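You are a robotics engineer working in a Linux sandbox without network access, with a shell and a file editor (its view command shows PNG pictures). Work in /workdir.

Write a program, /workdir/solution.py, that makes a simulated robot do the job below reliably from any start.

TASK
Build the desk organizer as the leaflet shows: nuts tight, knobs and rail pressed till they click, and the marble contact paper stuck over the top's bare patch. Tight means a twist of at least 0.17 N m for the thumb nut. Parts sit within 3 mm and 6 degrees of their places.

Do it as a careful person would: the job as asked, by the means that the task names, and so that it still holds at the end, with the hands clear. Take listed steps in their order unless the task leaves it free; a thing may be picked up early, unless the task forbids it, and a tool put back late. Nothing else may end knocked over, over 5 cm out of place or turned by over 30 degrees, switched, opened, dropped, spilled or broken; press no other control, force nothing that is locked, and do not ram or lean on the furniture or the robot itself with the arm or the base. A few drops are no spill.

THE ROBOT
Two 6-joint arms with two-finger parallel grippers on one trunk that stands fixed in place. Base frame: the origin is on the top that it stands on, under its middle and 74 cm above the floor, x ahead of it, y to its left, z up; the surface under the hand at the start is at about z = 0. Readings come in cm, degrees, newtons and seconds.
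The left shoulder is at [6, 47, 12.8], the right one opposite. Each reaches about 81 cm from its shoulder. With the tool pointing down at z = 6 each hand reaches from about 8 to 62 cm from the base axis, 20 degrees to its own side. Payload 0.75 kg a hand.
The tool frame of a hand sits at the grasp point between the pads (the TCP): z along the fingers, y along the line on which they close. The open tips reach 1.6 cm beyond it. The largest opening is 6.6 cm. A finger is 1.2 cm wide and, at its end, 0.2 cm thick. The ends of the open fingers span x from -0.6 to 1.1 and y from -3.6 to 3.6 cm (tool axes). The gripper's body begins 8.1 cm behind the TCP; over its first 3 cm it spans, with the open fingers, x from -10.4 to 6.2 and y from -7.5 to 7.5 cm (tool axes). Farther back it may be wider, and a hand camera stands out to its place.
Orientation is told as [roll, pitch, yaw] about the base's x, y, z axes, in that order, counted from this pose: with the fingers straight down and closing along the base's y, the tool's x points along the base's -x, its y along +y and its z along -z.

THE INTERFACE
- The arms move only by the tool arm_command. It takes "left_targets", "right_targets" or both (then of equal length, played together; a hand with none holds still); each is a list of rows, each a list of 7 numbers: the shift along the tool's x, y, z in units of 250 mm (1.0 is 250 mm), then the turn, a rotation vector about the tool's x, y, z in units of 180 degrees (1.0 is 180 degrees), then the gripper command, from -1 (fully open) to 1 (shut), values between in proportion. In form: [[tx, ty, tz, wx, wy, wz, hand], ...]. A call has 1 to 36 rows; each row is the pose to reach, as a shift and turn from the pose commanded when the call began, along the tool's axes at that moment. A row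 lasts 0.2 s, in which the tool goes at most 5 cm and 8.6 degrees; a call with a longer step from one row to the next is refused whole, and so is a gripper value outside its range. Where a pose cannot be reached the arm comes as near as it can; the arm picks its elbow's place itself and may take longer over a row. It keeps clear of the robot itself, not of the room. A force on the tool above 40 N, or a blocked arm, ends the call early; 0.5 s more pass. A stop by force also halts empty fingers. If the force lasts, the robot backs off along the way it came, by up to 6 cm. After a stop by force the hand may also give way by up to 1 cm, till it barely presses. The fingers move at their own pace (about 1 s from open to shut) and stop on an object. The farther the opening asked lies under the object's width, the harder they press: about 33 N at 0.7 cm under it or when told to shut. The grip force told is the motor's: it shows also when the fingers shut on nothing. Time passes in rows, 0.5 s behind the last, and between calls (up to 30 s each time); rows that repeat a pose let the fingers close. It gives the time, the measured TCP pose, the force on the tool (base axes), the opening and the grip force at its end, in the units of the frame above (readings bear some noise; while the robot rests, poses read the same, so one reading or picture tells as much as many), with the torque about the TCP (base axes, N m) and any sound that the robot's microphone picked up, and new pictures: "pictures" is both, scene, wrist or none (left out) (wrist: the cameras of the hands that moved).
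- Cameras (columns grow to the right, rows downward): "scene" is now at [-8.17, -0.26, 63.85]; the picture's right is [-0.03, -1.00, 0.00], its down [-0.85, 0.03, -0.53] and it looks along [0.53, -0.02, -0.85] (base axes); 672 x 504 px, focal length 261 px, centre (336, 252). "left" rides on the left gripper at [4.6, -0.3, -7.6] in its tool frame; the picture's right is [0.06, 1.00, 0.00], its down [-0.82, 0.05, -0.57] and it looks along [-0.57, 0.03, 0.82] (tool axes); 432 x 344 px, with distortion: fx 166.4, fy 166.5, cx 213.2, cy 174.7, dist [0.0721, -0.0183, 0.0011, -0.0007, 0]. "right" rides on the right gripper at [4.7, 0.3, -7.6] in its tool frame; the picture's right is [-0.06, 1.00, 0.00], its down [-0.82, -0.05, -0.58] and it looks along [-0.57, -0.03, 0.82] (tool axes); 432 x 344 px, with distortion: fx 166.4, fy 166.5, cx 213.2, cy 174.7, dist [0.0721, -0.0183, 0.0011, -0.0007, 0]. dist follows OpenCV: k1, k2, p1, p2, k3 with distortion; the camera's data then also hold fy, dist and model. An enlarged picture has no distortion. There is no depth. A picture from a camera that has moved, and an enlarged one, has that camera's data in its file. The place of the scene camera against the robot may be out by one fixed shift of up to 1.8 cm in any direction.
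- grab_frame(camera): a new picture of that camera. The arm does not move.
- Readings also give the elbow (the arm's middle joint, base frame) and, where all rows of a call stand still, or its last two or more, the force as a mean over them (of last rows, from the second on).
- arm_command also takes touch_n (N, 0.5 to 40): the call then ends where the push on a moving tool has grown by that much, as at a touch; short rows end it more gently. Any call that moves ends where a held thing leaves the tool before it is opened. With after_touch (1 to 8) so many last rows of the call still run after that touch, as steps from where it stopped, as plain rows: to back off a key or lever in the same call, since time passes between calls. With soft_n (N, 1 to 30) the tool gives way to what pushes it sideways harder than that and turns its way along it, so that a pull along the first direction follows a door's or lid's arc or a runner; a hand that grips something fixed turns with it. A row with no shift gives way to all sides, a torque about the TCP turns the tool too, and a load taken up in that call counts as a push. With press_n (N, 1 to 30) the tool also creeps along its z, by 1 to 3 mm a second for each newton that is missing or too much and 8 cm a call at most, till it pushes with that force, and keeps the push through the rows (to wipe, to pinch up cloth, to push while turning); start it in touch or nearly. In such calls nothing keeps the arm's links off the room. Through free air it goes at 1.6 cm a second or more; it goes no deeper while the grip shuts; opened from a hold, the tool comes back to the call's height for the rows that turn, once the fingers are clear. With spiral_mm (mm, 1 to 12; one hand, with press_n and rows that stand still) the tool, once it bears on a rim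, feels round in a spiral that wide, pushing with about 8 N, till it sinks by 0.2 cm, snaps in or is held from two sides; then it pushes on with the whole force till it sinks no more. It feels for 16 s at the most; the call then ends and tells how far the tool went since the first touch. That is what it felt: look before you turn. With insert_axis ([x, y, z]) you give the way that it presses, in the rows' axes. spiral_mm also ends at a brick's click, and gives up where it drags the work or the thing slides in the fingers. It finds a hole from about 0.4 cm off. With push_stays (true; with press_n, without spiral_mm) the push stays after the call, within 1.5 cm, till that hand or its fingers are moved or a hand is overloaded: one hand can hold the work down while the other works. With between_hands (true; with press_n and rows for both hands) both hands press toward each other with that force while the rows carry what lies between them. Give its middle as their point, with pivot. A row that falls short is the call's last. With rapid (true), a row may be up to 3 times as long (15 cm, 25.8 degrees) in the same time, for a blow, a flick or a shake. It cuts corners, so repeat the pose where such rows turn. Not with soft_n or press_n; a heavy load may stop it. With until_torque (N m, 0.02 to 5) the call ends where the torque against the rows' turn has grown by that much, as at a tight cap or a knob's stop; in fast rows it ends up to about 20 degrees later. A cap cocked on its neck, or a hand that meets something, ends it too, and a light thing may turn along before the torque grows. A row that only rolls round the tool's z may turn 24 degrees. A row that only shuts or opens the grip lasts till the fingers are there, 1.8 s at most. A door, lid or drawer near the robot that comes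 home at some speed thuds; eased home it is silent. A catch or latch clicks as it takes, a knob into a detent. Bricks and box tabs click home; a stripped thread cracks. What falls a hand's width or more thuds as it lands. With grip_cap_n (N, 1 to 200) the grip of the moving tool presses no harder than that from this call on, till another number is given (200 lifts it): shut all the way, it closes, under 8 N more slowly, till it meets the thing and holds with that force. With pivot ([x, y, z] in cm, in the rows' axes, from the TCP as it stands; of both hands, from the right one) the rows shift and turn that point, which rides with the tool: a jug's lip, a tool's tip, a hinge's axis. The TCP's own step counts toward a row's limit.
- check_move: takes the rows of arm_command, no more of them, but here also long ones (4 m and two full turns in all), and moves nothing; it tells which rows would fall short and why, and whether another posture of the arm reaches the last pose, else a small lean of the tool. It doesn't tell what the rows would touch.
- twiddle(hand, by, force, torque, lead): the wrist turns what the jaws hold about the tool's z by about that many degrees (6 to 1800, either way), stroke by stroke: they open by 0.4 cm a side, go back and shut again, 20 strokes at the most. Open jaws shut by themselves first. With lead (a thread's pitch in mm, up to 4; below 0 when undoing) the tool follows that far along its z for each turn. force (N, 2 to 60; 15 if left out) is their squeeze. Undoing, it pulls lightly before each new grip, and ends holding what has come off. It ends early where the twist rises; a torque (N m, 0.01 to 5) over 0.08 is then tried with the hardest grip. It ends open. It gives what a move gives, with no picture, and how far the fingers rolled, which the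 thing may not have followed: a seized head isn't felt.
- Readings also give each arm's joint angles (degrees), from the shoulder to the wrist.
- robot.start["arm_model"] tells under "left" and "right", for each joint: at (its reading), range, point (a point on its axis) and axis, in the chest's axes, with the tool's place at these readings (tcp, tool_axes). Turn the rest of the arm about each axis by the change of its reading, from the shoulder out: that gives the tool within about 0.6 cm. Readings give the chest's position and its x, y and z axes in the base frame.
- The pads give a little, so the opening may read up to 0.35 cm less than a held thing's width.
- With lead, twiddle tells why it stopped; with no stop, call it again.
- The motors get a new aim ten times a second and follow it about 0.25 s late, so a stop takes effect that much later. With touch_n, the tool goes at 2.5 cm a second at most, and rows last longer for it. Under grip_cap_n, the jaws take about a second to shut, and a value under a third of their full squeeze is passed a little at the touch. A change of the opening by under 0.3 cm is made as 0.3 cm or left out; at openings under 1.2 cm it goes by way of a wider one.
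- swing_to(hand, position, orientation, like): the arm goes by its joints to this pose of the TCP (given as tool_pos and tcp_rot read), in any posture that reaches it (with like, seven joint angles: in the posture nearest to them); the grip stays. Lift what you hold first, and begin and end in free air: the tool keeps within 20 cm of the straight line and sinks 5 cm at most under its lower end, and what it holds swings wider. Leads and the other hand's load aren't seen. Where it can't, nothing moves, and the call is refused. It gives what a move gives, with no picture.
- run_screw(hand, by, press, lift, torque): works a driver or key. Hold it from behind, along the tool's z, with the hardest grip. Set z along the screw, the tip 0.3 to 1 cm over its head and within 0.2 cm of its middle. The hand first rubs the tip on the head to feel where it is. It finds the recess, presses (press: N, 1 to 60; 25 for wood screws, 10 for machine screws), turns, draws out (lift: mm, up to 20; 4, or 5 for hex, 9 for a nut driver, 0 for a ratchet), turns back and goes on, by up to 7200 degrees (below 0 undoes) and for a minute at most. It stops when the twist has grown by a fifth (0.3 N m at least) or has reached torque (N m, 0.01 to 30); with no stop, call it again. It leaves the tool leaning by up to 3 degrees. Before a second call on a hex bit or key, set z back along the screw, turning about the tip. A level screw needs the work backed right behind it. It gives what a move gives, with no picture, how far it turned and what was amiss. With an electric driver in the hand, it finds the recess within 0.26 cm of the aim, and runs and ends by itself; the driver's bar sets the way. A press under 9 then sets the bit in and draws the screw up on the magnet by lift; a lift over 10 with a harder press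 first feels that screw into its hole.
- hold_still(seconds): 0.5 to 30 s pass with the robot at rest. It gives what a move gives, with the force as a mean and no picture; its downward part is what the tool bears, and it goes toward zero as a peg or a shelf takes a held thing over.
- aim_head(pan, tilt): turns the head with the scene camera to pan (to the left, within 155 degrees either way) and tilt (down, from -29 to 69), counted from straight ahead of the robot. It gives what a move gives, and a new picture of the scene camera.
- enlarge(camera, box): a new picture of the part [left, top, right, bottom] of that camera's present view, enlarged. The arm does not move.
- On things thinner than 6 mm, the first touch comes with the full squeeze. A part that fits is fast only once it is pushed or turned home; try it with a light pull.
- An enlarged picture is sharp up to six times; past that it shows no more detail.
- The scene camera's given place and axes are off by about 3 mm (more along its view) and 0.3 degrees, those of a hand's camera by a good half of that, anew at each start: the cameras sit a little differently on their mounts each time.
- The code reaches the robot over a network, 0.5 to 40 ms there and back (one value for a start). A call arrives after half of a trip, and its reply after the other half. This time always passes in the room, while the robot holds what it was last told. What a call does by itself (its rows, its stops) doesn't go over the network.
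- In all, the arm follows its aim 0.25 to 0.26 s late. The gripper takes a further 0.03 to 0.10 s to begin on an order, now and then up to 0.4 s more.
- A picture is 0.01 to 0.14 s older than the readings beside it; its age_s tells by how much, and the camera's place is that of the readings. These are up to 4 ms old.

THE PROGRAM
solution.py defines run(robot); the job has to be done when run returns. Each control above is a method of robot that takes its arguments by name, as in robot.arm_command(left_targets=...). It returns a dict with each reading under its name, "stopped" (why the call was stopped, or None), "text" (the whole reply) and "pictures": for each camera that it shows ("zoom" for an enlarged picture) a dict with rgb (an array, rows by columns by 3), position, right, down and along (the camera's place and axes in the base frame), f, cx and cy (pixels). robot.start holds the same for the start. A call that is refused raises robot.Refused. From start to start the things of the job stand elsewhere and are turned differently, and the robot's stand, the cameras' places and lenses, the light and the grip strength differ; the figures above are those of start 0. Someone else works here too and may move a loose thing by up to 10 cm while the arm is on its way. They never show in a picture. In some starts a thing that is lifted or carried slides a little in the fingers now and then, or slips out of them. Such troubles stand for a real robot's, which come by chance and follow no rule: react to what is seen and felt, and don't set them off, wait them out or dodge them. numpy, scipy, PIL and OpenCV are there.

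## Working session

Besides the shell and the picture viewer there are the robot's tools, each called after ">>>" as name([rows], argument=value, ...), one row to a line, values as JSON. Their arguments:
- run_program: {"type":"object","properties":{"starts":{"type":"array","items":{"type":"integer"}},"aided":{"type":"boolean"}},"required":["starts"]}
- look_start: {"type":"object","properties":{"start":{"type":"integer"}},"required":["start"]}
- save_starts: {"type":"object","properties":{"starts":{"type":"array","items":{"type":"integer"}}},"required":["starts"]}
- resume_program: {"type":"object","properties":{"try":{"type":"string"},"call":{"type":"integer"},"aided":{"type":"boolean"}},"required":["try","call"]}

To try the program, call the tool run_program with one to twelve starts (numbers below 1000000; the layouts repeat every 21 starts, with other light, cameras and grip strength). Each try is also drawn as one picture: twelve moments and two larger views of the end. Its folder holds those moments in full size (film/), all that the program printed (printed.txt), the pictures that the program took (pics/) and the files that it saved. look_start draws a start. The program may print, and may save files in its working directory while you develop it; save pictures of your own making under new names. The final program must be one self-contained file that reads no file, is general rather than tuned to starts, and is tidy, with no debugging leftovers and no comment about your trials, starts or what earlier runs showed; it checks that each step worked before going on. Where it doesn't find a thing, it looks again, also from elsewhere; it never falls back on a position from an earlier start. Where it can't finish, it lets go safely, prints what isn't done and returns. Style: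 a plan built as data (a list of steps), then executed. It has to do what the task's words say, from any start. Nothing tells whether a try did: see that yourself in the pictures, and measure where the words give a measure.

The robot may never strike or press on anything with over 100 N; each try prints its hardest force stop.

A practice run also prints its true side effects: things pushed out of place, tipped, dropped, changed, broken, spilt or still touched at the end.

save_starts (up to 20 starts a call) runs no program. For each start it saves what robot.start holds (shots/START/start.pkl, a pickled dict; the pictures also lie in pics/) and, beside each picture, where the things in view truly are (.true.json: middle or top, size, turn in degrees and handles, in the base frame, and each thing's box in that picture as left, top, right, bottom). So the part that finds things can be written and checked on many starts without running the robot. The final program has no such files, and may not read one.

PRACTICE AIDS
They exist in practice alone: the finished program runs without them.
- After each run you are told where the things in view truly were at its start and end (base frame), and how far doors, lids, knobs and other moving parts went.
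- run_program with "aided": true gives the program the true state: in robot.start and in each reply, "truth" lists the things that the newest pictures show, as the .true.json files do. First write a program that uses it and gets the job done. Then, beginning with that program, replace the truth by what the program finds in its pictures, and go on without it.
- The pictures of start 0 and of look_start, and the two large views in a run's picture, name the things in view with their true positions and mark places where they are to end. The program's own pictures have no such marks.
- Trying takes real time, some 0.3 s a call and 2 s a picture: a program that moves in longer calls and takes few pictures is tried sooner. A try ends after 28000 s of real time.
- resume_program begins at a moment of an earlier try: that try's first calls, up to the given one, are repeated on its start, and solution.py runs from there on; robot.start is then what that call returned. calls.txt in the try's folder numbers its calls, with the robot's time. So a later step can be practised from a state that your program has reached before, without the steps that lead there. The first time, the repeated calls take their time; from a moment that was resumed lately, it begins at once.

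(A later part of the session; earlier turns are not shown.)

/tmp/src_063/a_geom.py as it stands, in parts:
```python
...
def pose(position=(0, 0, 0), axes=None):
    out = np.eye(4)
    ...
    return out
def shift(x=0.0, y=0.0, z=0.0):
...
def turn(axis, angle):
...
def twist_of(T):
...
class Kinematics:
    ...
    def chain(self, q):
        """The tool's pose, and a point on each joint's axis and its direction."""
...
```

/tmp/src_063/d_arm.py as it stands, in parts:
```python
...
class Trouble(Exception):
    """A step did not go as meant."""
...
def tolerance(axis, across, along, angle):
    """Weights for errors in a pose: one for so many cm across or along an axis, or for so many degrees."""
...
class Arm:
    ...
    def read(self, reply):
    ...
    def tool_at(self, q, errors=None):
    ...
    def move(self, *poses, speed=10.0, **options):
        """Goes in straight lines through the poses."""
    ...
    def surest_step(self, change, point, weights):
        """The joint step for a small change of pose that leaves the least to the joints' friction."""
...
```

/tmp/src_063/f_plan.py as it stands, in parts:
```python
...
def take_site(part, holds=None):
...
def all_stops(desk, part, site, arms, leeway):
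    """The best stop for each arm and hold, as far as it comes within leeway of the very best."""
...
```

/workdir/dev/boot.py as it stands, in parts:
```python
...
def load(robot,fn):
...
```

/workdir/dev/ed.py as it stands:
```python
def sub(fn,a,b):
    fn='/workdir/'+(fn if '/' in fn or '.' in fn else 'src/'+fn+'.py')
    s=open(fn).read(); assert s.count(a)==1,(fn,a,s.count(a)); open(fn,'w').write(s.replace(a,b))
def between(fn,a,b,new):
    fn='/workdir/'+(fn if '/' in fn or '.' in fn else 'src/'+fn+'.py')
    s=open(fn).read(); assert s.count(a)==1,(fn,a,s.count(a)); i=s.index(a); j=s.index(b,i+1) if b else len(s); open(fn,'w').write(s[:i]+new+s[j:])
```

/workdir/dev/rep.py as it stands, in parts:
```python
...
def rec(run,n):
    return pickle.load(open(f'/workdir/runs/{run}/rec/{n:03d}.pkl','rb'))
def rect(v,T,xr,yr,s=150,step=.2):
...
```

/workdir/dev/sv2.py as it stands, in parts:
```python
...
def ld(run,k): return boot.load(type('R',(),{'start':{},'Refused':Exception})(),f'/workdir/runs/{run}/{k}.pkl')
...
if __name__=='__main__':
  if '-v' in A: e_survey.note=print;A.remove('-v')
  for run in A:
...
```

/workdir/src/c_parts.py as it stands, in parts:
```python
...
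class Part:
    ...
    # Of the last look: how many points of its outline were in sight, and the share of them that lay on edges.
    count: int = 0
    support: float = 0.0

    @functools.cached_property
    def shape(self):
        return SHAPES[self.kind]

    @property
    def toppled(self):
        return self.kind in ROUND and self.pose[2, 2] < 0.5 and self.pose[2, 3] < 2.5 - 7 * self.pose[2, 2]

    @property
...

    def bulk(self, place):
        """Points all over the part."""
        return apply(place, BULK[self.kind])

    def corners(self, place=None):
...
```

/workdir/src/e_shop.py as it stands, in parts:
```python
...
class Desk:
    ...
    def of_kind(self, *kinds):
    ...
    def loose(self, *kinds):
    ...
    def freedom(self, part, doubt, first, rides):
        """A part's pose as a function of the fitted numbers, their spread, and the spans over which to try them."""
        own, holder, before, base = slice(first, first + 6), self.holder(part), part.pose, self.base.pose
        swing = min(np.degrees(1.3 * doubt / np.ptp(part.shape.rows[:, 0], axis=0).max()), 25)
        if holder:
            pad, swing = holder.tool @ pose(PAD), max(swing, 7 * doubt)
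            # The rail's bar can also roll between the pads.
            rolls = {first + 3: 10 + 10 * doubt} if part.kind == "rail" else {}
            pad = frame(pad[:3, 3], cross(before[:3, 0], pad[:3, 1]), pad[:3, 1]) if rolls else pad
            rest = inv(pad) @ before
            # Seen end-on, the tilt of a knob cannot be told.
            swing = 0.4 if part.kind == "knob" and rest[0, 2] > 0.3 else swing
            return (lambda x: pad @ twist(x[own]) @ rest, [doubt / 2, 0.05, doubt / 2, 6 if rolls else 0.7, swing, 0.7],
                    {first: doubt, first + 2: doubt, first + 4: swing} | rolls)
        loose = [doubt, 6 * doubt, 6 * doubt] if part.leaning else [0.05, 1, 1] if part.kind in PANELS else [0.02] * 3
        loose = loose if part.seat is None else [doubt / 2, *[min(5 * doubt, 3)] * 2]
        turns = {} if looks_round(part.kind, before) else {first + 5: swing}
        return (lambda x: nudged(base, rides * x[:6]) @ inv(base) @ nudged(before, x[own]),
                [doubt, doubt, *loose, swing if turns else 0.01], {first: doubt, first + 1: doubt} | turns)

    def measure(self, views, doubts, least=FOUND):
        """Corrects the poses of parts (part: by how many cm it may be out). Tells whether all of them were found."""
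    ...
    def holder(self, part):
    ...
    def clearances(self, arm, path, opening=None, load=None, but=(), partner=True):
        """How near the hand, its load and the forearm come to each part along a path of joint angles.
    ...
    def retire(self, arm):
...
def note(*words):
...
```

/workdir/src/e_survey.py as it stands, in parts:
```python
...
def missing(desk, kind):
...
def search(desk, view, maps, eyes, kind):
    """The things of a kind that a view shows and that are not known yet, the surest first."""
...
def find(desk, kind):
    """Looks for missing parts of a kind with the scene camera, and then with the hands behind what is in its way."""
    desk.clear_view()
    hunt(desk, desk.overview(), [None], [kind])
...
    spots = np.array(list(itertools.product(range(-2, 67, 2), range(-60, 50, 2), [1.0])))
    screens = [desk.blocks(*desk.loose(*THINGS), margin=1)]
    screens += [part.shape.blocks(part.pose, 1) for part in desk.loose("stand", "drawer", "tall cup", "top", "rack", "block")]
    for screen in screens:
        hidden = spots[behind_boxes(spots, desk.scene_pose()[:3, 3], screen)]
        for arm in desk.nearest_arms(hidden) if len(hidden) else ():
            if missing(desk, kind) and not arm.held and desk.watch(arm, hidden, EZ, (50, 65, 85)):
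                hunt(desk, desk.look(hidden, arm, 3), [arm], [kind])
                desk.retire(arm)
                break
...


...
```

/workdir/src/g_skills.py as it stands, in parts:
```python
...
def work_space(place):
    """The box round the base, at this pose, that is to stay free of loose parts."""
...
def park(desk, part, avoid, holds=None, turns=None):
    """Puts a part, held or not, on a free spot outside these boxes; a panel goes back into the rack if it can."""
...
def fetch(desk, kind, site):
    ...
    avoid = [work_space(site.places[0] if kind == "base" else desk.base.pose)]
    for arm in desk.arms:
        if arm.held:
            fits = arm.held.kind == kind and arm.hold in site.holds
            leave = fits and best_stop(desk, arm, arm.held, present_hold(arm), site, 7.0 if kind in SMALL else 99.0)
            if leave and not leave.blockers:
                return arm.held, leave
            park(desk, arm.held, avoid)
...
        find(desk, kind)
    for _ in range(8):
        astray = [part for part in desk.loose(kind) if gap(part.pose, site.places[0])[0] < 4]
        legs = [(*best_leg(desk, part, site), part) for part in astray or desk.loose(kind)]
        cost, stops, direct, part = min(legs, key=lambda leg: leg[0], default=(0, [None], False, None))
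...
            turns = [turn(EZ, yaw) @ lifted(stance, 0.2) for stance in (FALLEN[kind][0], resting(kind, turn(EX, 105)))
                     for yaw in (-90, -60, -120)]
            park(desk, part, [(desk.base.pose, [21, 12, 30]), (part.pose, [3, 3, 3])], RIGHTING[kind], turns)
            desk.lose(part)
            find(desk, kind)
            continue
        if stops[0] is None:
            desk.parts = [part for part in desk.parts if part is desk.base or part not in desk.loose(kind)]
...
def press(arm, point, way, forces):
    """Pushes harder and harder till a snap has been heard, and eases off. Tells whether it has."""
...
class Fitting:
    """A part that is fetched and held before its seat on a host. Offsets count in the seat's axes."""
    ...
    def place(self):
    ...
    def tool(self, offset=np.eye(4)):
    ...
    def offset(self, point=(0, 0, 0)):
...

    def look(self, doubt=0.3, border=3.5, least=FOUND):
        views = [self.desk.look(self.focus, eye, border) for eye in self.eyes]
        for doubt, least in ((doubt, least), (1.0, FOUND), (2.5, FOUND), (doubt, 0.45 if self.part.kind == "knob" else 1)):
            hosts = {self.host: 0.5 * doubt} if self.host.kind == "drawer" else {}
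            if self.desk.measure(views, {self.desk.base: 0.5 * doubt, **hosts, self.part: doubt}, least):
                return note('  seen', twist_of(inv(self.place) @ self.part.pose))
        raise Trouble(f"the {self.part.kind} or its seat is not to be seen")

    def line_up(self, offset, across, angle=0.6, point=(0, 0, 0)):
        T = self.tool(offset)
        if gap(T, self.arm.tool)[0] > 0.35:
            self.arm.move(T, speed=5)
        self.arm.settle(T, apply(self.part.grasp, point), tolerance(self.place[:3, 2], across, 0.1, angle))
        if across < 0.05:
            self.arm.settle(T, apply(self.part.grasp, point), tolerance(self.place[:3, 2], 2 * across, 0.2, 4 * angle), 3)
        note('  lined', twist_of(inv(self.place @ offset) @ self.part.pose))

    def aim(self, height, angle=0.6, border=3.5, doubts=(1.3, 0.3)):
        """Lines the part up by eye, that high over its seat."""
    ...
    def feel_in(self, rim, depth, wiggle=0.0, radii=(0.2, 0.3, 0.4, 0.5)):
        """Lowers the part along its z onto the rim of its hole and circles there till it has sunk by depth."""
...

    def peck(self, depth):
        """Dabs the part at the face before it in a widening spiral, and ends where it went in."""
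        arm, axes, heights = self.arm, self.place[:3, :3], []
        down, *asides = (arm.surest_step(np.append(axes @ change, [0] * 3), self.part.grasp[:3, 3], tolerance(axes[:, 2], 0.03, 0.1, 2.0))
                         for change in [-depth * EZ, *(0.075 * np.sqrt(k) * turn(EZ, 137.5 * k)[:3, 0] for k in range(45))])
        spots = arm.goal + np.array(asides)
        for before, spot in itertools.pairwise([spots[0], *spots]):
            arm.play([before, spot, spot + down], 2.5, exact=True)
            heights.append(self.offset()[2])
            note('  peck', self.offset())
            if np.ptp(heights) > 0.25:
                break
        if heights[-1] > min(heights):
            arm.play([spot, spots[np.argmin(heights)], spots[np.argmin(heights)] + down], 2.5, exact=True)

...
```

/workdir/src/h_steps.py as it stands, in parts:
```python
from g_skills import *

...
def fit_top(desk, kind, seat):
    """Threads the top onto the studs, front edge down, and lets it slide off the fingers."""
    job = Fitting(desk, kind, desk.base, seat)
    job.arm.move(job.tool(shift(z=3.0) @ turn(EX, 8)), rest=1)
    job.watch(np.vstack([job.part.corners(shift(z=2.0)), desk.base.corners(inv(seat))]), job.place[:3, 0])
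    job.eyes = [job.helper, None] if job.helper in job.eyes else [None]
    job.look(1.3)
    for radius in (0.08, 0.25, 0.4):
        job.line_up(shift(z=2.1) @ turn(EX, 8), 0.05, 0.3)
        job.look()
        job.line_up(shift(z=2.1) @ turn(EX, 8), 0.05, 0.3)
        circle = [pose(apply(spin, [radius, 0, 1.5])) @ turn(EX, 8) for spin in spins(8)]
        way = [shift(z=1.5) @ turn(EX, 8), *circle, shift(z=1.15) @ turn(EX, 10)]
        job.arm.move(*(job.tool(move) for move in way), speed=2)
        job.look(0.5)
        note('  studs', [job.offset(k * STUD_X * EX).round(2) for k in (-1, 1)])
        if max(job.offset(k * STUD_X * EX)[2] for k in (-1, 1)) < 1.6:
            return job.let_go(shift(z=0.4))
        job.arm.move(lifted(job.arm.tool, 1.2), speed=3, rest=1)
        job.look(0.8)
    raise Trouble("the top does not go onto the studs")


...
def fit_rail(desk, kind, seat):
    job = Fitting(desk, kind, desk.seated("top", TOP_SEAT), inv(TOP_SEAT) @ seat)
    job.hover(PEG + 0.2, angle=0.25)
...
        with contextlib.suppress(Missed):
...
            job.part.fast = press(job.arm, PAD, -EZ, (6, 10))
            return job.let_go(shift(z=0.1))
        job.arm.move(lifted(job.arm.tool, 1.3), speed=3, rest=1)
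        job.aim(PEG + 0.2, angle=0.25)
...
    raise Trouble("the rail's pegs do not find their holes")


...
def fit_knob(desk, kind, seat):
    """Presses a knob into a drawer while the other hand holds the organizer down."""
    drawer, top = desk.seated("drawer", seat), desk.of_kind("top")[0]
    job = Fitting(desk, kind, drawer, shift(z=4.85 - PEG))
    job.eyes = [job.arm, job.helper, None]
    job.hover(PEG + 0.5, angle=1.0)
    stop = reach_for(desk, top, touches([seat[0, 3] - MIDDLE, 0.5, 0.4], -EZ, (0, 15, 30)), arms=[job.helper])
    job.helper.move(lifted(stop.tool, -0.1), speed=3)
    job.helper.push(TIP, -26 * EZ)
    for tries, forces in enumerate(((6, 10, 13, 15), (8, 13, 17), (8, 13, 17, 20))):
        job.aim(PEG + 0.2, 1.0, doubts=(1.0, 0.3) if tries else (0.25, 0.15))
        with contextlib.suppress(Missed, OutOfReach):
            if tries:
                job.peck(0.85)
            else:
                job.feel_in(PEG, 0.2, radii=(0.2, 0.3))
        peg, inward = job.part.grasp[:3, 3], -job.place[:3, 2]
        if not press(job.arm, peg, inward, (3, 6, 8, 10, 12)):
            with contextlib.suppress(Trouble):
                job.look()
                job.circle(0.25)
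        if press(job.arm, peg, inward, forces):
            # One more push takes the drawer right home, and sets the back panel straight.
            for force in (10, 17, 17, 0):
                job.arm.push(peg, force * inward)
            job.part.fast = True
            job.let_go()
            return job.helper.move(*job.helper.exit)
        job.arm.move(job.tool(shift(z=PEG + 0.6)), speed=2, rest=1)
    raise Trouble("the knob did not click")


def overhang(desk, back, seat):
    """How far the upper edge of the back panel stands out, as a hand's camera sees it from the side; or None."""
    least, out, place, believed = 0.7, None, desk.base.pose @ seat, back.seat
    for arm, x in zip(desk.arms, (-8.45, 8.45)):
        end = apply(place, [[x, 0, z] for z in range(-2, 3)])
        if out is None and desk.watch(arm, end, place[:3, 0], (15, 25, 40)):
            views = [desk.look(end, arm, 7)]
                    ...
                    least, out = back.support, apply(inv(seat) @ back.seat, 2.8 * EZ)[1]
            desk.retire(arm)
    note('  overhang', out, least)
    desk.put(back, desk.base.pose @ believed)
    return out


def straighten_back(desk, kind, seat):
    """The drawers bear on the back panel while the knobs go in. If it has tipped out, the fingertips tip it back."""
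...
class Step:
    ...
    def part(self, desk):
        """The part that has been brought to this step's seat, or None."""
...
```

View /workdir/m.png

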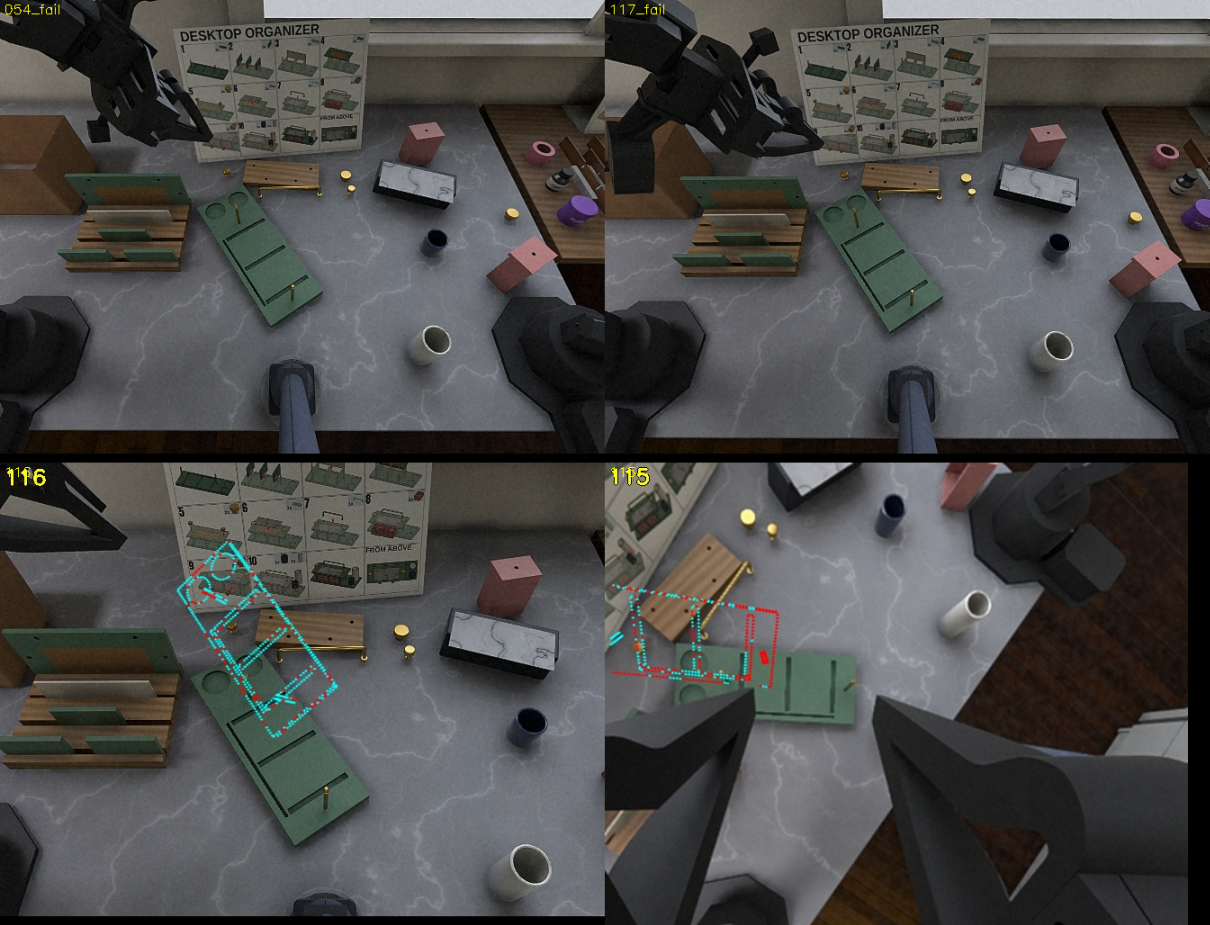

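```bash
cd /workdir/dev; cat > /tmp/e.py <<'EOF'
from ed import *
between('h_steps','''    for wiggle in (0.6, 1.2, 1.8):''','''            job.part.fast = press(job.arm, PAD''','''    for wiggle in (0.6, 1.2, 0.6, 1.8):
        with contextlib.suppress(Missed):
            job.feel_in(PEG, 0.26, wiggle, (0.2, 0.3, 0.35))
        job.look(0.5, least=0.8)
        pegs = np.array([job.offset(x * EX) for x in (-7, 7)])
        note('  pegs', list(pegs.round(2)), job.part.support)
        if pegs[:, 2].max() < PEG - 0.12 and job.offset()[2] < PEG - 0.24 and norm(job.offset()[:2]) < 0.35:
''')
sub('h_steps','''    raise Trouble("the rail's pegs do not find their holes")''','''    park(desk, job.part, [work_space(desk.base.pose)])
    raise Trouble("the rail's pegs do not find their holes")''')
sub('g_skills','''    if not desk.loose(kind):
        find(desk, kind)''','''    if all(part.doubtful for part in desk.loose(kind)):
        find(desk, kind)''')
sub('g_skills','''if stops[0] is None and part and part.toppled:''','''if stops[0] is None and part and part.toppled and all_stops(desk, part, take_site(part, RIGHTING[kind]), desk.arms, 0):''')
sub('c_parts','''    def bulk(self, place):''','''    @property
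    def doubtful(self):
        """Clutter can pass for a small round part."""
        return self.kind in ROUND and self.support < 0.78

    def bulk(self, place):''')
sub('e_survey','''    spots = np.array(list(itertools.product(range(-2, 67, 2)''','''    doubtful = [part for part in desk.loose(kind) if part.doubtful]
    desk.parts = [part for part in desk.parts if part not in doubtful]
    spots = np.array(list(itertools.product(range(-2, 67, 2)''')
sub('e_survey','''                desk.retire(arm)
                break


def check_base''','''                desk.retire(arm)
                break
    doubtful = [part for part in doubtful if all(gap(part.pose, other.pose)[0] > 2 for other in desk.of_kind(kind))]
    desk.parts += doubtful[:missing(desk, kind)]


def check_base''')
EOF
python3 - < /tmp/e.py; cd ..; awk '/#### 19/,/did not click/' runs/063_start141/notes.txt | grep "peck\|seen\|lined\|measure drawer\|measure knob\|fit\|press" | sed 's/\b0\././g; s/  */ /g; s/measure //' | tail -n +28 | cut -c1-75 | paste - - | head -60
cat > /tmp/t5.py <<'EOF'
import sys,pickle,re;sys.path.insert(0,'/workdir/dev')
from sv2 import *
e_shop.note=e_shop.RECORD=e_shop.SHOW=lambda *a:None
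for run in sorted(glob.glob('/workdir/runs/06[23]_*')):
    s=open(run+'/notes.txt').read();m=re.search(r'#### 15.*?pegs',s,re.S)
    if not m: continue
    o=[]
    for n,old in re.findall(r'\[fit (\d+)[^\n]*\n(?: +measure[^\n]*\n)+ +seen \[([^\]]*)',m.group(0))[-2:]:
        d,v,db=pickle.load(open(f'{run}/rec/{int(n):03d}.pkl','rb'));r=d.of_kind('rail')[0]
        d.measure(v,db);seat=d.of_kind('top')[0].pose@inv(TOP_SEAT)@shift(MIDDLE,RAIL_Y,ROOF-PEG)
        if seat[:3,0]@r.pose[:3,0]<0: seat=seat@turn(EZ,180)
        o+=[np.array(old.split(),float)[:3],twist_of(inv(seat)@r.pose).round(2)[:4],round(r.support,2),'|']
    print(run[-3:],*o)
EOF
python3 /tmp/t5.py | sed 's/\b0\././g; s/  */ /g'
```

```text
 [fit 417 call 1176]	 drawer .81 [34, 49, 10] [-. -.01 -.01 -.22 .02 .06]
 knob .78 [63, 72, 0] [ .01 -.02 .06 .15 .05 .15]	 seen [-.05 .01 1.15 -.35 1. -.36]
 lined [ . .08 -.07 .1 .94 -.17]	 [fit 418 call 1187]
 drawer .86 [28, 0, 5] [ .02 .02 -.01 .11 .01 .21]	 knob .8 [66, 0, 0] [-.1 .02 .2 -.06 .17 -.04]
 seen [-.02 .04 .89 -.06 1.23 -.08]	 lined [ .06 .04 -.03 -.23 1.06 -.36]
 [fit 419 call 1194]	 drawer .79 [28, 0, 3] [ . -.01 -. .1 .1 .05]
 knob .84 [66, 0, 0] [-.04 -.01 .06 .12 .15 .13]	 seen [ .03 .01 .78 -.45 1.12 -.25]
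 lined [ .03 -.03 .04 .02 1.27 .27]	 press 3 [22.32 -4.22 4.97] [-1.4, 8.7, -.1] 
 press 6 [22.35 -4.27 4.98] [-5.4, -1.9, .1] 	 press 8 [22.39 -4.29 5.02] [-6.8, .2, .1] 
 press 10 [22.41 -4.33 5.04] [-10.1, -3.3, -.1] 	 press 12 [22.43 -4.32 5.04] [-11.7, 5.1, .5] 
 [fit 420 call 1210]	 drawer .86 [19, 0, 0] [ .24 -.02 .12 .02 .67 .27]
 knob .79 [67, 0, 0] [-.05 .01 .12 .12 .16 .16]	 seen [-.26 -.12 .14 -.98 1.01 .61]
 press 6 [22.42 -4.22 5.06] [-7.3, .5, .8] 	 press 10 [22.44 -4.27 5.08] [-9.7, -.7, .5] 
 press 13 [22.45 -4.3 5.12] [-12.1, -.3, .1] 	 press 15 [22.5 -4.35 5.1 ] [-13.7, 1.2, -.7] 
 [fit 421 call 1220]	 drawer .67 [34, 0, 17] [ .09 .05 -.14 -.38 -.09 .88]
 knob .67 [68, 2, 11] [-.03 . .15 -.05 .13 -.03]	 seen [-.25 .08 1.18 -.94 .89 .17]
 lined [ .04 .06 .02 .56 .17 -.19]	 [fit 422 call 1228]
 drawer .87 [27, 0, 9] [-. -.01 -.02 -.06 .12 -.1 ]	 knob .8 [69, 0, 2] [-.01 -.01 -.01 -.13 .15 -.14]
 seen [ .07 .09 .96 .82 .14 -.23]	 lined [ .02 .03 -.03 .46 .51 -.66]
 peck [-.07 -.02 .12]	 peck [-.02 -.03 .15]
 peck [-. -.22 .17]	 peck [-.02 -.01 .13]
 peck [-.16 -.16 .14]	 peck [-.07 -.19 .14]
 peck [-.2 -.04 .16]	 peck [-.4 -.19 .14]
 peck [ .02 -. .11]	 peck [-.41 -.04 .12]
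 peck [-.03 -.22 .14]	 peck [.1 .26 .1 ]
 peck [-.29 -.16 .14]	 peck [-.07 -.12 .16]
 peck [-.23 .16 .28]	 peck [-.26 -.37 .13]
 peck [.01 .21 .21]	 peck [-.18 -.01 .17]
 peck [ .07 -.2 .19]	 peck [.02 .31 .14]
 peck [-.2 -.22 .2 ]	 peck [.24 .23 .17]
 peck [-.17 .21 .15]	 peck [ .16 -.32 .14]
 peck [.27 .36 .19]	 peck [-.3 -.21 .18]
 peck [ .2 -.16 .2 ]	 peck [-.11 .41 .22]
 peck [-.07 -.14 .18]	 peck [.37 .3 .17]
 peck [-.26 .15 .22]	 peck [ .06 -.28 .21]
 peck [.1 .33 .13]	 peck [-.35 -.32 .21]
 peck [.25 .05 .13]	 peck [-.18 .42 .21]
 peck [-.13 -.43 .22]	 peck [.16 .34 .14]
 peck [-.42 -.09 .19]	 peck [ .18 -.25 .2 ]
 peck [-.03 .44 .19]	 peck [-.19 -.45 .2 ]
 peck [.41 .25 .12]	 peck [-.39 .19 .13]
 peck [ .2 -.28 .17]	 press 3 [22.35 -4.04 5.17] [-3.7, .6, -2.1] 
 press 6 [22.38 -4.03 5.18] [-6.7, 2.9, .0] 	 press 8 [22.39 -4.01 5.18] [-8.7, 4.3, .6] 
 press 10 [22.41 -4.01 5.18] [-10.0, -1.4, 1.3] 	 press 12 [22.44 -4. 5.2 ] [-12.7, -6.2, 1.9] 
 [fit 423 call 1285]	 drawer .88 [23, 0, 0] [ .14 .04 .06 .62 .26 -.61]
 knob .75 [66, 0, 0] [-.01 -. .03 -.16 .17 -.18]	 seen [ .07 .15 .19 1.81 -.34 -.39]
 press 8 [22.4 -4.2 5.27] [-7.2, -4.8, -.3] 	 press 13 [22.46 -4.19 5.35] [-13.0, 8.4, 2.0] 
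 press 17 [22.52 -4.18 5.37] [-16.5, -1.7, -.5] 	 [fit 424 call 1294]
 drawer .91 [17, 0, 15] [-.13 .21 .08 .9 -.77 1.02]	 knob .66 [67, 0, 15] [-.11 . .36 -.02 .13 -.01]
 seen [-.29 -.18 .6 -.86 1.43 .99]	 lined [-.04 .02 -.03 .03 -.97 .42]
 [fit 425 call 1303]	 drawer .94 [16, 0, 30] [ .07 -.1 -.01 -.02 -.34 -1.28]
 knob .59 [68, 0, 29] [ .07 .01 -.14 .16 .26 .2 ]	 [fit 426 call 1303]
 drawer .9 [26, 0, 32] [ .06 -.05 -.05 -1.06 -.19 -.8 ]	 knob .63 [69, 0, 27] [ .09 .01 -.23 -.08 .16 -.04]
 seen [ .13 -.03 1.27 2.11 -1.35 -.7 ]	 lined [-.01 -.02 . .13 .36 -.05]
 peck [-.02 .01 .08]	 peck [-.17 . .02]
 peck [-.02 -.14 .02]	 peck [.08 .13 .01]
 peck [-.16 .03 .01]	 peck [-.09 -.03 .03]
 peck [-.22 .13 .11]	 peck [-.33 -.14 .12]
 peck [-.01 .07 .06]	 peck [-.23 .09 .11]
 peck [-.06 -.22 .09]	 peck [-.11 .17 .03]
106 [-.06 .06 .91] [-.12 .16 .92 2.13] .91 | [.01 .03 .29] [-.11 .17 .3 2.27] .97 |
108 [-.06 -.08 1.12] [-.1 -.13 1.11 -2.09] .93 | [-.08 -.02 .25] [-.15 -.1 .24 -1.99] .98 |
109 [-.06 .05 .66] [-.09 .11 .69 2.08] .86 | [ .05 -.05 .32] [.03 .02 .35 2.11] .9 |
110 [ .04 -.05 .9 ] [ .07 -.09 .89 -1. ] .82 | [.05 .01 .23] [ .15 -.11 .22 -3.09] .89 |
111 [.01 .11 .88] [.03 .15 .89 1.3 ] .92 | [-.16 -.08 .36] [-.16 -.08 .36 -.79] .94 |
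112 [-.13 -.08 .87] [-.2 -.17 .87 -2.38] .9 | [ .01 -. .14] [-.05 -.08 .13 -2.02] .97 |
116 [ .07 -.08 .91] [ .04 -.11 .91 -.9 ] .92 | [-. -.01 .04] [-.08 -.13 .05 -2.13] .99 |
117 [.07 .02 .69] [ .07 .02 .69 -.13] .89 | [ .04 -.03 .23] [-.12 .13 .22 3.54] .94 |
119 [-.01 . .97] [-. -.01 .97 -.52] .9 | [ .11 -.12 .39] [ .13 -.13 .39 -1.24] .94 |
121 [-.11 -.08 .98] [-.16 -.01 .98 1.64] .9 | [-.11 .16 .39] [-.11 .16 .39 -.65] .97 |
124 [ .01 -.04 .91] [ .03 -.07 .91 -.56] .83 | [ .08 -.01 .07] [ .19 -.14 .06 -2.02] .89 |
125 [.08 .01 .86] [ .12 -.06 .87 -1.24] .88 | [.02 .05 .32] [ .07 -.05 .33 -1.95] .91 |
126 [-.04 . .81] [-.05 .02 .81 .39] .91 | [-.08 .05 .1 ] [-.14 .13 .08 1.51] .96 |
127 [ .07 -. .72] [ .12 -.08 .72 -1.1 ] .9 | [ .06 -.05 .09] [ .15 -.16 .08 -2.12] .95 |
128 [ .01 -.09 .89] [ .03 -.06 .88 1.22] .88 | [ .65 -.14 .47] [ .17 -1.02 .61 -14. ] .89 |
130 [.02 .09 .68] [.01 .11 .69 .44] .84 | [ .02 -.03 .15] [-.05 .07 .18 2.07] .95 |
134 [-.16 -.02 .88] [-.13 -.06 .88 -1.01] .87 | [ .08 -.06 .32] [ .11 -.1 .31 -.77] .92 |
135 [-.06 .04 .9 ] [-.06 .04 .9 .47] .94 | [.2 .08 .1 ] [.24 .13 .1 1.13] .96 |
136 [-.04 -.06 .91] [-.03 -.08 .91 -.57] .93 | [ .16 -.1 .1 ] [ .19 -.16 .09 -1.59] .95 |
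139 [-.09 -.13 .88] [-.2 -.28 .89 -4.06] .84 | [-.03 -.16 .48] [-.14 -.28 .49 -2.68] .91 |
141 [ .18 -.03 .92] [ .19 -.05 .92 -.63] .87 | [ .04 -.02 .16] [.01 .04 .18 1.41] .89 |
143 [-.04 .09 .64] [-.05 .16 .64 2.04] .76 | [-.48 .2 .52] [-.5 .24 .52 1.4 ] .76 |
144 [.01 .03 .88] [-.01 .05 .87 .9 ] .91 | [-.23 .12 .15] [-.26 .16 .14 1.12] .95 |
```

```bash
cd /workdir/dev; cat > /tmp/e.py <<'EOF'
from ed import *
sub('e_shop','''            # The rail's bar can also roll between the pads.
            rolls = {first + 3: 10 + 10 * doubt} if part.kind == "rail" else {}
''','''            rolls = {first + 3: 20} if part.leaning else {}
''')
between('g_skills','''    def look(self, doubt=0.3''','''    def line_up(''','''    def look(self, doubt=0.3, border=3.5, least=FOUND):
        desk, part, before = self.desk, self.part, self.part.pose
        views, hosts = [desk.look(self.focus, eye, border) for eye in self.eyes], [desk.base] + [self.host] * (part.kind == "knob")
        found = any(desk.measure(views, dict.fromkeys(hosts, 0.5 * doubt) | {part: doubt}, least)
                    for doubt, least in ((doubt, least), (1.0, FOUND), (2.5, FOUND), (doubt, 0.45 if part.kind == "knob" else 1)))
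        if part.kind == "rail" and part.support < 0.82:
            # The bar may have rolled between the pads.
            unrolled, part.pose, part.leaning = part.pose, before, True
            rolled = desk.measure(views, {desk.base: 0.2, part: max(doubt, 0.5)}, max(part.support + 0.07, FOUND))
            desk.put(part, part.pose if rolled else unrolled)
            found, part.leaning = found or rolled, False
        note('  seen', twist_of(inv(self.place) @ self.part.pose))
        if not found:
            raise Trouble(f"the {part.kind} or its seat is not to be seen")

''')
between('g_skills','''    def peck(self, depth):''','''        for before, spot in itertools.pairwise''','''    def peck(self, touch):
        """Dabs the part in a widening spiral at the face that it met with the tool at touch, and ends where it went in."""
        arm, axes, heights = self.arm, self.place[:3, :3], []
        start = (0.3 + (touch - arm.tool)[:3, 3] @ axes[:, 2]) * EZ
        down, *asides = (arm.surest_step(np.append(axes @ change, [0] * 3), self.part.grasp[:3, 3], tolerance(axes[:, 2], 0.03, 0.1, 2.0))
                         for change in [-0.75 * EZ, *(start + 0.075 * np.sqrt(k) * turn(EZ, 137.5 * k)[:3, 0] for k in range(45))])
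        spots = arm.goal + np.array(asides)
''')
sub('h_steps','job.look(0.5, least=0.8)','job.look(0.5)')
between('h_steps','''    for tries, forces in enumerate(((6, 10, 13, 15)''','''        peg, inward = job.part.grasp''','''    touch = None
    for forces in ((6, 10, 13, 15), (8, 13, 17), (8, 13, 17, 20)):
        job.aim(PEG + 0.2, 1.0, doubts=(0.25, 0.15) if touch is None else (1.0, 0.3))
        with contextlib.suppress(Missed, OutOfReach):
            if touch is None:
                job.feel_in(PEG, 0.2, radii=(0.2, 0.3))
            else:
                job.peck(touch)
''')
sub('h_steps','''        job.arm.move(job.tool(shift(z=PEG + 0.6)), speed=2, rest=1)
''','''        touch = job.arm.tool
        job.arm.move(job.tool(shift(z=PEG + 0.6)), speed=2, rest=1)
''')
EOF
python3 - < /tmp/e.py; cat > /tmp/t6.py <<'EOF'
import sys,pickle,re;sys.path.insert(0,'/workdir/dev')
from sv2 import *
import g_skills
d=ld('063_start144','s14');a=d.right
for q in ([-7.97,-2.4,147.08,70.5,60.94,-45.43],[-15,-7.1,145.6,63.3,66.9,-41.7],[-11.14,-.43,158.51,95.85,62.81,-70.36]):
    q=np.array(q);print(a.tool_at(q)[:3,3].round(1),{getattr(k,'kind',k):round(v,1) for k,v in d.clearances(a,[q],2.5).items() if v<4.9}, a.kin.chain(q)[1].round())
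e_shop.note=e_shop.RECORD=e_shop.SHOW=g_skills.note=lambda *a:None
for run,ns in (('063_start143',(365,366,367,368,369,370)),('063_start128',(349,350,351))):
  g=None
  for n in ns:
    d,v,db=pickle.load(open(f'/workdir/runs/{run}/rec/{n:03d}.pkl','rb'));r=d.of_kind('rail')[0]
    if g is not None: d.put(r,d.holder(r).tool@g)
    j=g_skills.Fitting.__new__(g_skills.Fitting);j.desk,j.part,j.host,j.eyes,j.focus=d,r,d.of_kind('top')[0],[0,1],None
    j.seat=inv(TOP_SEAT)@shift(MIDDLE,RAIL_Y,ROOF-PEG)
    if j.place[:3,0]@r.pose[:3,0]<0: j.seat=j.seat@turn(EZ,180)
    d.look=lambda f,e,b:v[e];j.look(db[r]);g=r.grasp
    print(n,twist_of(inv(j.place)@r.pose).round(2),round(r.support,2))
EOF
python3 /tmp/t6.py; cd ..; sh notes.sh 10 10 063_start143 | grep -v "keeper\|raise" | cut -c1-200 | head -12; sh notes.sh 5 5 063_start130 | grep -v "keeper\|raise\|way" | cut -c1-200 | head -30;  sh notes.sh 8 8 063_start139 | grep -v "keeper\|raise\|way" | cut -c1-200 | head -12
```

```text
[ 31.1 -34.    7.1] {'short cup': np.float64(1.1), 'drawer': np.float64(1.0), 'stand': np.float64(0.7), 'paper': np.float64(0.3)} [[  6. -47.  13.]
 [  6. -47.  13.]
 [ 11. -48.  43.]
 [ 28. -50.  19.]
 [ 28. -50.  19.]
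 [ 28. -50.  19.]]
[ 30.8 -36.7   9.4] {'short cup': np.float64(3.4), 'paper': np.float64(2.3), 'drawer': np.float64(2.1), 'stand': np.float64(2.2)} [[  6. -47.  13.]
 [  6. -47.  13.]
 [  8. -48.  43.]
 [ 27. -53.  21.]
 [ 27. -53.  21.]
 [ 27. -53.  21.]]
[ 31.  -34.1   6.9] {None: np.float64(2.6), 'fixtures': np.float64(3.8), 'short cup': np.float64(0.9), 'stand': np.float64(0.8), 'drawer': np.float64(0.7), 'paper': np.float64(0.4)} [[  6. -47.  13.]
 [  6. -47.  13.]
 [ 12. -48.  43.]
 [ 23. -50.  15.]
 [ 23. -50.  15.]
 [ 23. -50.  15.]]
365 [-0.13  0.89  2.04  9.47 -0.06  0.34] 0.9
366 [0.37 0.65 0.72 8.99 0.4  0.39] 0.89
367 [ 0.16  1.28  0.74 17.38  0.23  0.04] 0.9
368 [ 0.1   1.38  1.65 18.25  0.5  -0.38] 0.87
369 [ 0.68  1.23  0.95 18.48 -1.5   0.32] 0.87
370 [ 0.63  1.62  0.83 27.27  0.18  0.34] 0.92
349 [ 0.27  0.23  1.91  0.8  -0.88 -0.47] 0.93
350 [ 0.01 -0.09  0.89  0.73  0.    0.18] 0.89
351 [  0.19  -1.01   0.6  -13.84  -0.36  -0.41] 0.9
== 063_start143
#### 10 lay the top on call 300 t 402.9 real 1156 cpu 160
leg top True left 5.25 2.26 [-.01 5.22 127.46 64.88 69.61 -126.01] [36.37 37.63 99.09 89.41 80.7 -53.16] []
 arm.settle(T, PAD, tolerance(T[:3, 2], .08, .15, .7), 2)
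 self.take_stock()
d_arm.Trouble: something is in the way of the left arm
leg top True left 6.15 .92 [14.21 -2.28 119.57 32.25 58.92 -90.] [38.31 52.58 64.75 69.45 103.24 -34.07] ['rail']
park rail [40.58 .04] [32. -21.]
 gripped rail .44 [.02 -.04 .18 .11 .03 -.02]
leg top True left 2.15 .92 [14.21 -2.28 119.57 32.25 58.92 -90.] [38.31 52.58 64.75 69.45 103.24 -34.07] []
 gripped top .74 [.06 .06 .1 .01 .21 -.03]
 seen [.09 .18 3.05 8.59 .16 .08]
== 063_start130
#### 5 fit the back panel call 244 t 370.7 real 1094 cpu 159
leg back True left 2.1 .11 [42.78 -15.97 142.58 7.77 40.09 -31.24] [57.96 29.09 81.19 3.28 55.34 -20.77] []
 tried back .84 [29.77 19.74 2.] [('back', .31), ('back', .33)]
 tried back .82 [27.98 23.16 2.] [('back', .33), ('back', .33)]
 tried back .8 [31.8 16.17 2.] [('back', .35), ('back', .35)]
 tried back .8 [33.83 12.29 2.] [('back', .35), ('back', .36)]
 tried back .76 [35.62 9.81 2.] [('back', .51), ('back', .52)]
 tried back .62 [38.8 4.08 2.] [('back', .53), ('back', .46)]
 pick(desk, part, take)
 confirm(desk, part, arm)
d_arm.Trouble: the back is not where it was
gone {'back'}
leg back True left 1.38 .0 [55.93 5.09 117.38 -2.22 57. -7.02] [59.51 38.26 63.9 -2.05 77.7 163.21] []
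 gripped back .29 [.01 .16 .06 .01 .2 .14]
 seen [.15 -.86 2.91 17.79 -3.08 .73]
 lined [-.12 .1 .15 -.13 -.09 -.13]
 seen [.06 -.64 1.82 17.87 -3.86 .51]
 lined [-.02 -.03 -.05 -.24 .15 -.29]
 lined [-.02 -.05 .02 -.2 .2 .23]
 seen [-.17 .06 -.01 -1.53 -.11 -.06]
 down [.17 . -.02] [.17 .02 .01]
 sits back [.65 -.08 10.21] .97
 overhang .87 .98
 sits2 back [.58 -.1 12.32] .96
 inspect(desk, step, step.proud)
d_arm.Trouble: the back sits 6 mm and 12 degrees off its place
leg back True left .14 .11 [53.5 32.34 76.35 13.96 61.18 -28.17] [57.92 29.65 80.21 3.34 55.79 -21.04] []
 gripped back .29 [.15 .07 .16 -.16 .1 -.37]
 seen [.28 -.91 2.66 17.6 -4.13 1.01]
== 063_start139
#### 8 check the right upright call 271 t 364.1 real 928 cpu 119
 sits upright [. . .] .61
 sits2 upright [1.33 .12 2.47] .74
 inspect(desk, step, step.proud)
d_arm.Trouble: the upright sits 13 mm and 2 degrees off its place
leg upright True left 1.64 1.25 [69.69 43.18 55.11 1.54 79.39 -110.22] [69.8 41.13 59.23 -.75 78.31 -111.83] []
 tried upright .74 [27.51 -3.78 2.] [('upright', .88), ('upright', .9)]
 pick(desk, part, take)
 confirm(desk, part, arm)
d_arm.Trouble: the upright is not where it was
leg upright True right 1.58 1.25 [63.87 19.65 97.84 6.29 48.96 65.51] [64.76 28.04 81.6 3.63 69.35 68.36] []
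```

```bash
cd /workdir; sed -n 1,64p dev/boot.py | cut -c1-220
```

```text
import sys,pickle,os,time,traceback
sys.path.insert(0,'/workdir/dev')
from util import *
import e_shop
START=int(os.getcwd().split('start')[-1].split('_')[0]) if 'start' in os.getcwd() else -1
KIND={'organizer base':'base','short upright':'upright','back panel':'back','top panel':'top','little drawer':'drawer','tall cup':'tall cup','short cup':'short cup','marble contact paper':'paper','thumb nut':'nut','drawe
class Proxy:
    def __init__(s,robot,n=0):
        s.r=robot;s.start=robot.start;s.Refused=robot.Refused;s.n=n;s.truth='truth' in robot.start;s.f=open('log.txt','a');s.t=0
    def __getattr__(s,name):
        def call(**k):
            brief={a:(len(b) if 'targets' in a else np.round(b,1).tolist() if isinstance(b,list) else b) for a,b in k.items()}
            try: r=getattr(s.r,name)(**k)
            except s.Refused as e:
                s.f.write(f'   REFUSED {name} {brief} {e}\n');s.f.flush();raise
            s.n+=1;s.last=r;s.t=r.get('time_s',s.t)
            if r.get('truth'): s.truth=r['truth']
            extra=[l for l in r['text'].splitlines() if not l.startswith(('left_','right_','chest','head pan','time_s')) and 'pics/' not in l] if name!='enlarge' else ''
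            s.f.write(f"{s.n} t{s.t} {name} {brief} {r['stopped'] or ''} {' | '.join(extra)[:400]}\n");s.f.flush()
            return r
        return call
def from_truth(desk,truth):
    for t in truth:
        k=KIND.get(t['name'])
        if not k: continue
        x,y,z=t['centre'];yaw=t['yaw'];foot=t['foot_top_z'][0]
        P=flat_pose(x,y,yaw,z if k in('upright','back','top','paper') else 4.85 if k=='drawer' else foot)
        if k=='rail' and t['tilt']>45: P=flat_pose(x,y,yaw)@STANCES['rail'][0]
        if k=='top': desk.parts.append(Part('rack',flat_pose(x,y,yaw)));P=P@turn(EX,90)
        if k=='paper': desk.parts.append(Part('stand',P@shift(0,1.75,-6)))
        desk.parts.append(Part(k,P))
        if k=='base': desk.base=desk.parts[-1]
def save(desk,name):
    r=desk.robot
    for o in (desk,*desk.arms): o.robot=None
    pickle.dump((r.n,desk),open(name+'.pkl','wb'))
    for o in (desk,*desk.arms): o.robot=r
    print('saved',name,'call',r.n,'t',r.t)
def load(robot,fn):
    n,desk=pickle.load(open(fn,'rb'));r=Proxy(robot,n)
    desk.left.partner,desk.right.partner=desk.right,desk.left
    if not hasattr(desk,'greys'): desk.greys={'scene':[],'left':[],'right':[]}
    for a in desk.arms:
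        if a.hold is not None:
            for hs in [*HOLDS.values(),*FIRST_HOLDS.values()]:
                for h in hs:
                    if np.allclose(h.tool,a.hold.tool) and h.width==a.hold.width: a.hold=h
    for o in (desk,*desk.arms): o.robot=r
    return desk
def boot(robot,cached=True):
    robot=Proxy(robot);desk=Desk(robot)
    for a in desk.arms: a.swing(Arm.REST)
    desk.scene=robot.aim_head(pan=0,tilt=55)['pictures']['scene']
    from_truth(desk,robot.truth)
    fn=f'/workdir/cache/cal{START}.pkl'
    if cached and os.path.exists(fn):
        desk.left.errors,desk.right.errors,desk.scene_errors=pickle.load(open(fn,'rb'))
        for a in desk.arms: a.tool=a.tool_at(a.q)
    else:
        keep=[p.pose.copy() for p in desk.parts]
        desk.calibrate()
        print('base',desk.base.pose[:2,3],yaw_of(desk.base.pose),'true',keep[0][:2,3],yaw_of(keep[0]))
        for p,k in zip(desk.parts[1:],keep[1:]): p.pose=k
        pickle.dump((desk.left.errors,desk.right.errors,desk.scene_errors),open(fn,'wb'))
```

```bash
cd /workdir; sed -n '/^def guesses/,/^def missing/p' src/e_survey.py; sed -n '/^def sidelong/,/^$/p' src/f_plan.py; sed -n '/^def best_leg/,$p' src/f_plan.py; sed -n '/^def replay/,/^def /p' dev/sv2.py; sh notes.sh 15 15 063_start128 | grep "tried" | cut -c1-110 | awk '/\.[789][0-9]*\)/' | head; awk '/#### 15/,0' runs/063_start143/notes.txt | grep "tried" | head -5 | cut -c1-110
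```

```text
def guesses(desk, view, maps, kind, stance):
    """Where the outline of a thing in this stance runs along edges: a score, the spot in the line of sight, and the thing."""
    shape, eye = SHAPES[kind], view.pose[:3, 3]
    step, middle = 2 * shape.spacing, apply(stance, shape.boxes[0][0][:3, 3])
    spots = np.array(np.meshgrid(np.arange(-3, 72, step), np.arange(-59, 72, step), middle[2])).reshape(3, -1).T
    spots = spots[view.holds(view.project(spots))]
    reach = int(0.5 * step * view.f / np.median(apply(inv(view.pose), spots)[:, 2]) + 0.5)
    colour = HUES.get(kind, plain)
    spots = spots[cv2.dilate(colour(view.log), np.ones((25, 25)))[tuple(view.project(spots).astype(int).T[::-1])] > 0.8]
    hue = cv2.dilate(shows(colour, view.log), np.ones((5, 5))) * unexplained(desk, view)
    disc = cv2.getStructuringElement(cv2.MORPH_ELLIPSE, (2 * reach + 1,) * 2)
    maps = np.array([cv2.blur(cv2.dilate(np.uint8(edges * hue), disc), disc.shape) for edges in maps])
    maps -= np.minimum(maps, np.roll(maps, 4, axis=0) // 2)
    maps[:, [0, -1]] = maps[:, :, [0, -1]] = 100
    spots = spots[~behind_boxes(spots + 0.2 * EZ, eye, desk.blocks(margin=0.4) + desk.fixtures)]
    if apply(stance, BULK[kind])[:, 2].min() > 0.6:
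        racks = [box for rack in desk.of_kind("rack") for box in rack.shape.blocks(rack.pose, 0)]
        spots = spots[behind_boxes(spots - 20 * EZ, 1e4 * EZ, racks)]
    radius = norm((apply(stance, BULK[kind]) - middle)[:, :2], axis=1).max()
    turns = spins(1 if looks_round(kind, stance) else 2 * int(np.pi * radius / step))
    cells, found = (spots / (12 if turns[1:] else 3)).round() @ [1000, 1, 0], []
    for cell, spin in itertools.product(np.unique(cells), turns):
        near = spots[cells == cell]
        centre = near.mean(axis=0)
        T = pose(centre) @ spin @ pose(-middle) @ stance
        points, tangents, _ = shape.outline(apply(inv(T), eye))
        # The leaflet faces the robot, and the brown box to the robot's right is the next table.
        if len(points) and (kind != "leaflet" or T[0, 1] > 0.8) and (kind != "bag" or T[1, 3] > 0):
            some = np.linspace(0, len(points) - 1, 60).astype(int)
            points, ahead = apply(T, points[some]), apply(T, (points + 0.01 * tangents)[some])
            ways = np.round(np.arctan2(*(view.project(ahead) - view.project(points)).T[::-1]) * 8 / np.pi).astype(int) % 8
            u, v = np.clip(view.project(points + (near - centre)[:, None]) + 0.5, 0, view.size - 1).astype(int).transpose(2, 0, 1)
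            scores = maps[ways, v, u].mean(axis=1) / 255
            part = Part(kind, pose(near[scores.argmax()] - centre) @ T)
            found.append((scores.max(), view.on_level(view.project(part.bulk(part.pose).mean(axis=0)), 2), part))
    return sorted(found, key=lambda option: -option[0])


def missing(desk, kind):
def sidelong(points, width, play, depth):
    """Holds on a part that lies on its side, across its z, with the tips this far beyond each of the points."""
    holds = []
    for point, side, lean in itertools.product(points, (-EY, EY), (-45, -30, 0, 30, 45)):
        short = 0.8 * np.cos(np.radians(lean)) + 0.5 * np.sin(np.radians(abs(lean))) - depth
        holds += fan(point + short * side, -side, EZ, width, play, [lean])
    return holds

def best_leg(desk, part, end):
    """The cost of taking a part to the end, the stops up to where it is first put down, and whether that is the end."""
    @functools.cache
    def spots(*arms):
        return free_spots(desk, part, [arm.kin.shoulder * [1, 0.25, 0] + 8 * EX for arm in arms], 8)

    @functools.cache
    def halt(stop, spot, k=None):
        """A stop with the same arm and hold at a free spot, or at one of its places."""
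        return best_stop(desk, stop.arm, part, stop.hold, spot if k is None else Site([spot.places[k]]), 4.0)

    takes = all_stops(desk, part, take_site(part), desk.arms, 9.0)
    cost, *stops = direct_leg(desk, part, takes, end)
    best, passed = (cost, stops, True), part.kind in ("rail", "upright", "back")
    leaves = all_stops(desk, part, end, desk.arms, 6.0 if passed else 4.0) if cost > 4.5 and part.kind not in ("top", "paper") else []
    for take, leave in sorted(itertools.product(takes, leaves), key=lambda pair: pair[0].cost + pair[1].cost):
        cost = take.cost + leave.cost + 3.0
        pair = passed and cost + 3 < best[0] and meeting(desk, part, take, leave)
        if pair and cost + pair[0].cost + pair[1].cost < best[0]:
            best = (cost + pair[0].cost + pair[1].cost, [take, *pair, leave], True)
        for spot in spots(take.arm, leave.arm) if not passed and cost + 1.5 < best[0] else ():
            for k in range(len(spot.places)) if cost + 1.5 < best[0] and halt(take, spot) and halt(leave, spot) else ():
                down = halt(leave, spot, k) and halt(take, spot, k)
                if down and cost + down.cost + halt(leave, spot, k).cost < best[0]:
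                    best = (cost + down.cost + halt(leave, spot, k).cost, [take, down], False)
    return best
def replay(d,run,first):
    it=itertools.count(first);d.robot=type('R',(),{'enlarge':lambda s,**k:pic(run,next(it))})();return d.overview()
if __name__=='__main__':
  if '-v' in A: e_survey.note=print;A.remove('-v')
  for run in A:
    d=ld(run,'s1');n=int(run.split('start')[1])%21
    t=json.load(open(glob.glob(f'/workdir/shots/{n}/pics/*scene*.true.json')[0]))['things']
    d.parts=[d.base];d.fixtures=d.fixtures[:-3];v=replay(d,run,4);d.look=lambda *a,**k:v
    t0=time.time();hunt(d,v,[None],THINGS)
    print(run,f'{time.time()-t0:.0f}s',compare(d,t),flush=True)
 tried rail .68 [35.87 4.73 2.] [('rail', .9), ('rail', .63), ('rail', .65)]
 tried rail .68 [35.88 4.74 2.] [('rail', .93), ('rail', .63), ('rail', .64)]
 tried rail .68 [35.88 4.74 2.] [('rail', .87), ('rail', .68), ('rail', .64)]
 tried rail .68 [35.89 4.62 2.] [('rail', .93), ('rail', .61), ('rail', .63)]
 tried rail .68 [35.88 4.74 2.] [('rail', .91), ('rail', .65), ('rail', .65)]
 tried rail .68 [35.88 4.74 2.] [('rail', .92), ('rail', .62), ('rail', .64)]
  tried rail 0.54 [33.33 12.99  2.  ] [('rail', 0.93), ('rail', 0.91), ('rail', 0.79)]
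  tried rail 0.58 [35.38  8.51  2.  ] [('rail', 0.97), ('rail', 0.97), ('rail', 0.98)]
  tried rail 0.58 [35.38  8.51  2.  ] [('rail', 0.97), ('rail', 0.98), ('rail', 0.97)]
  tried rail 0.28 [41.64  5.19  2.  ] [('rail', 0.18), ('rail', 0.18), ('rail', 0.17), ('rail', 0.16), ('rail'
  tried rail 0.58 [35.38  8.51  2.  ] [('rail', 0.97), ('rail', 0.97), ('rail', 0.98)]
```

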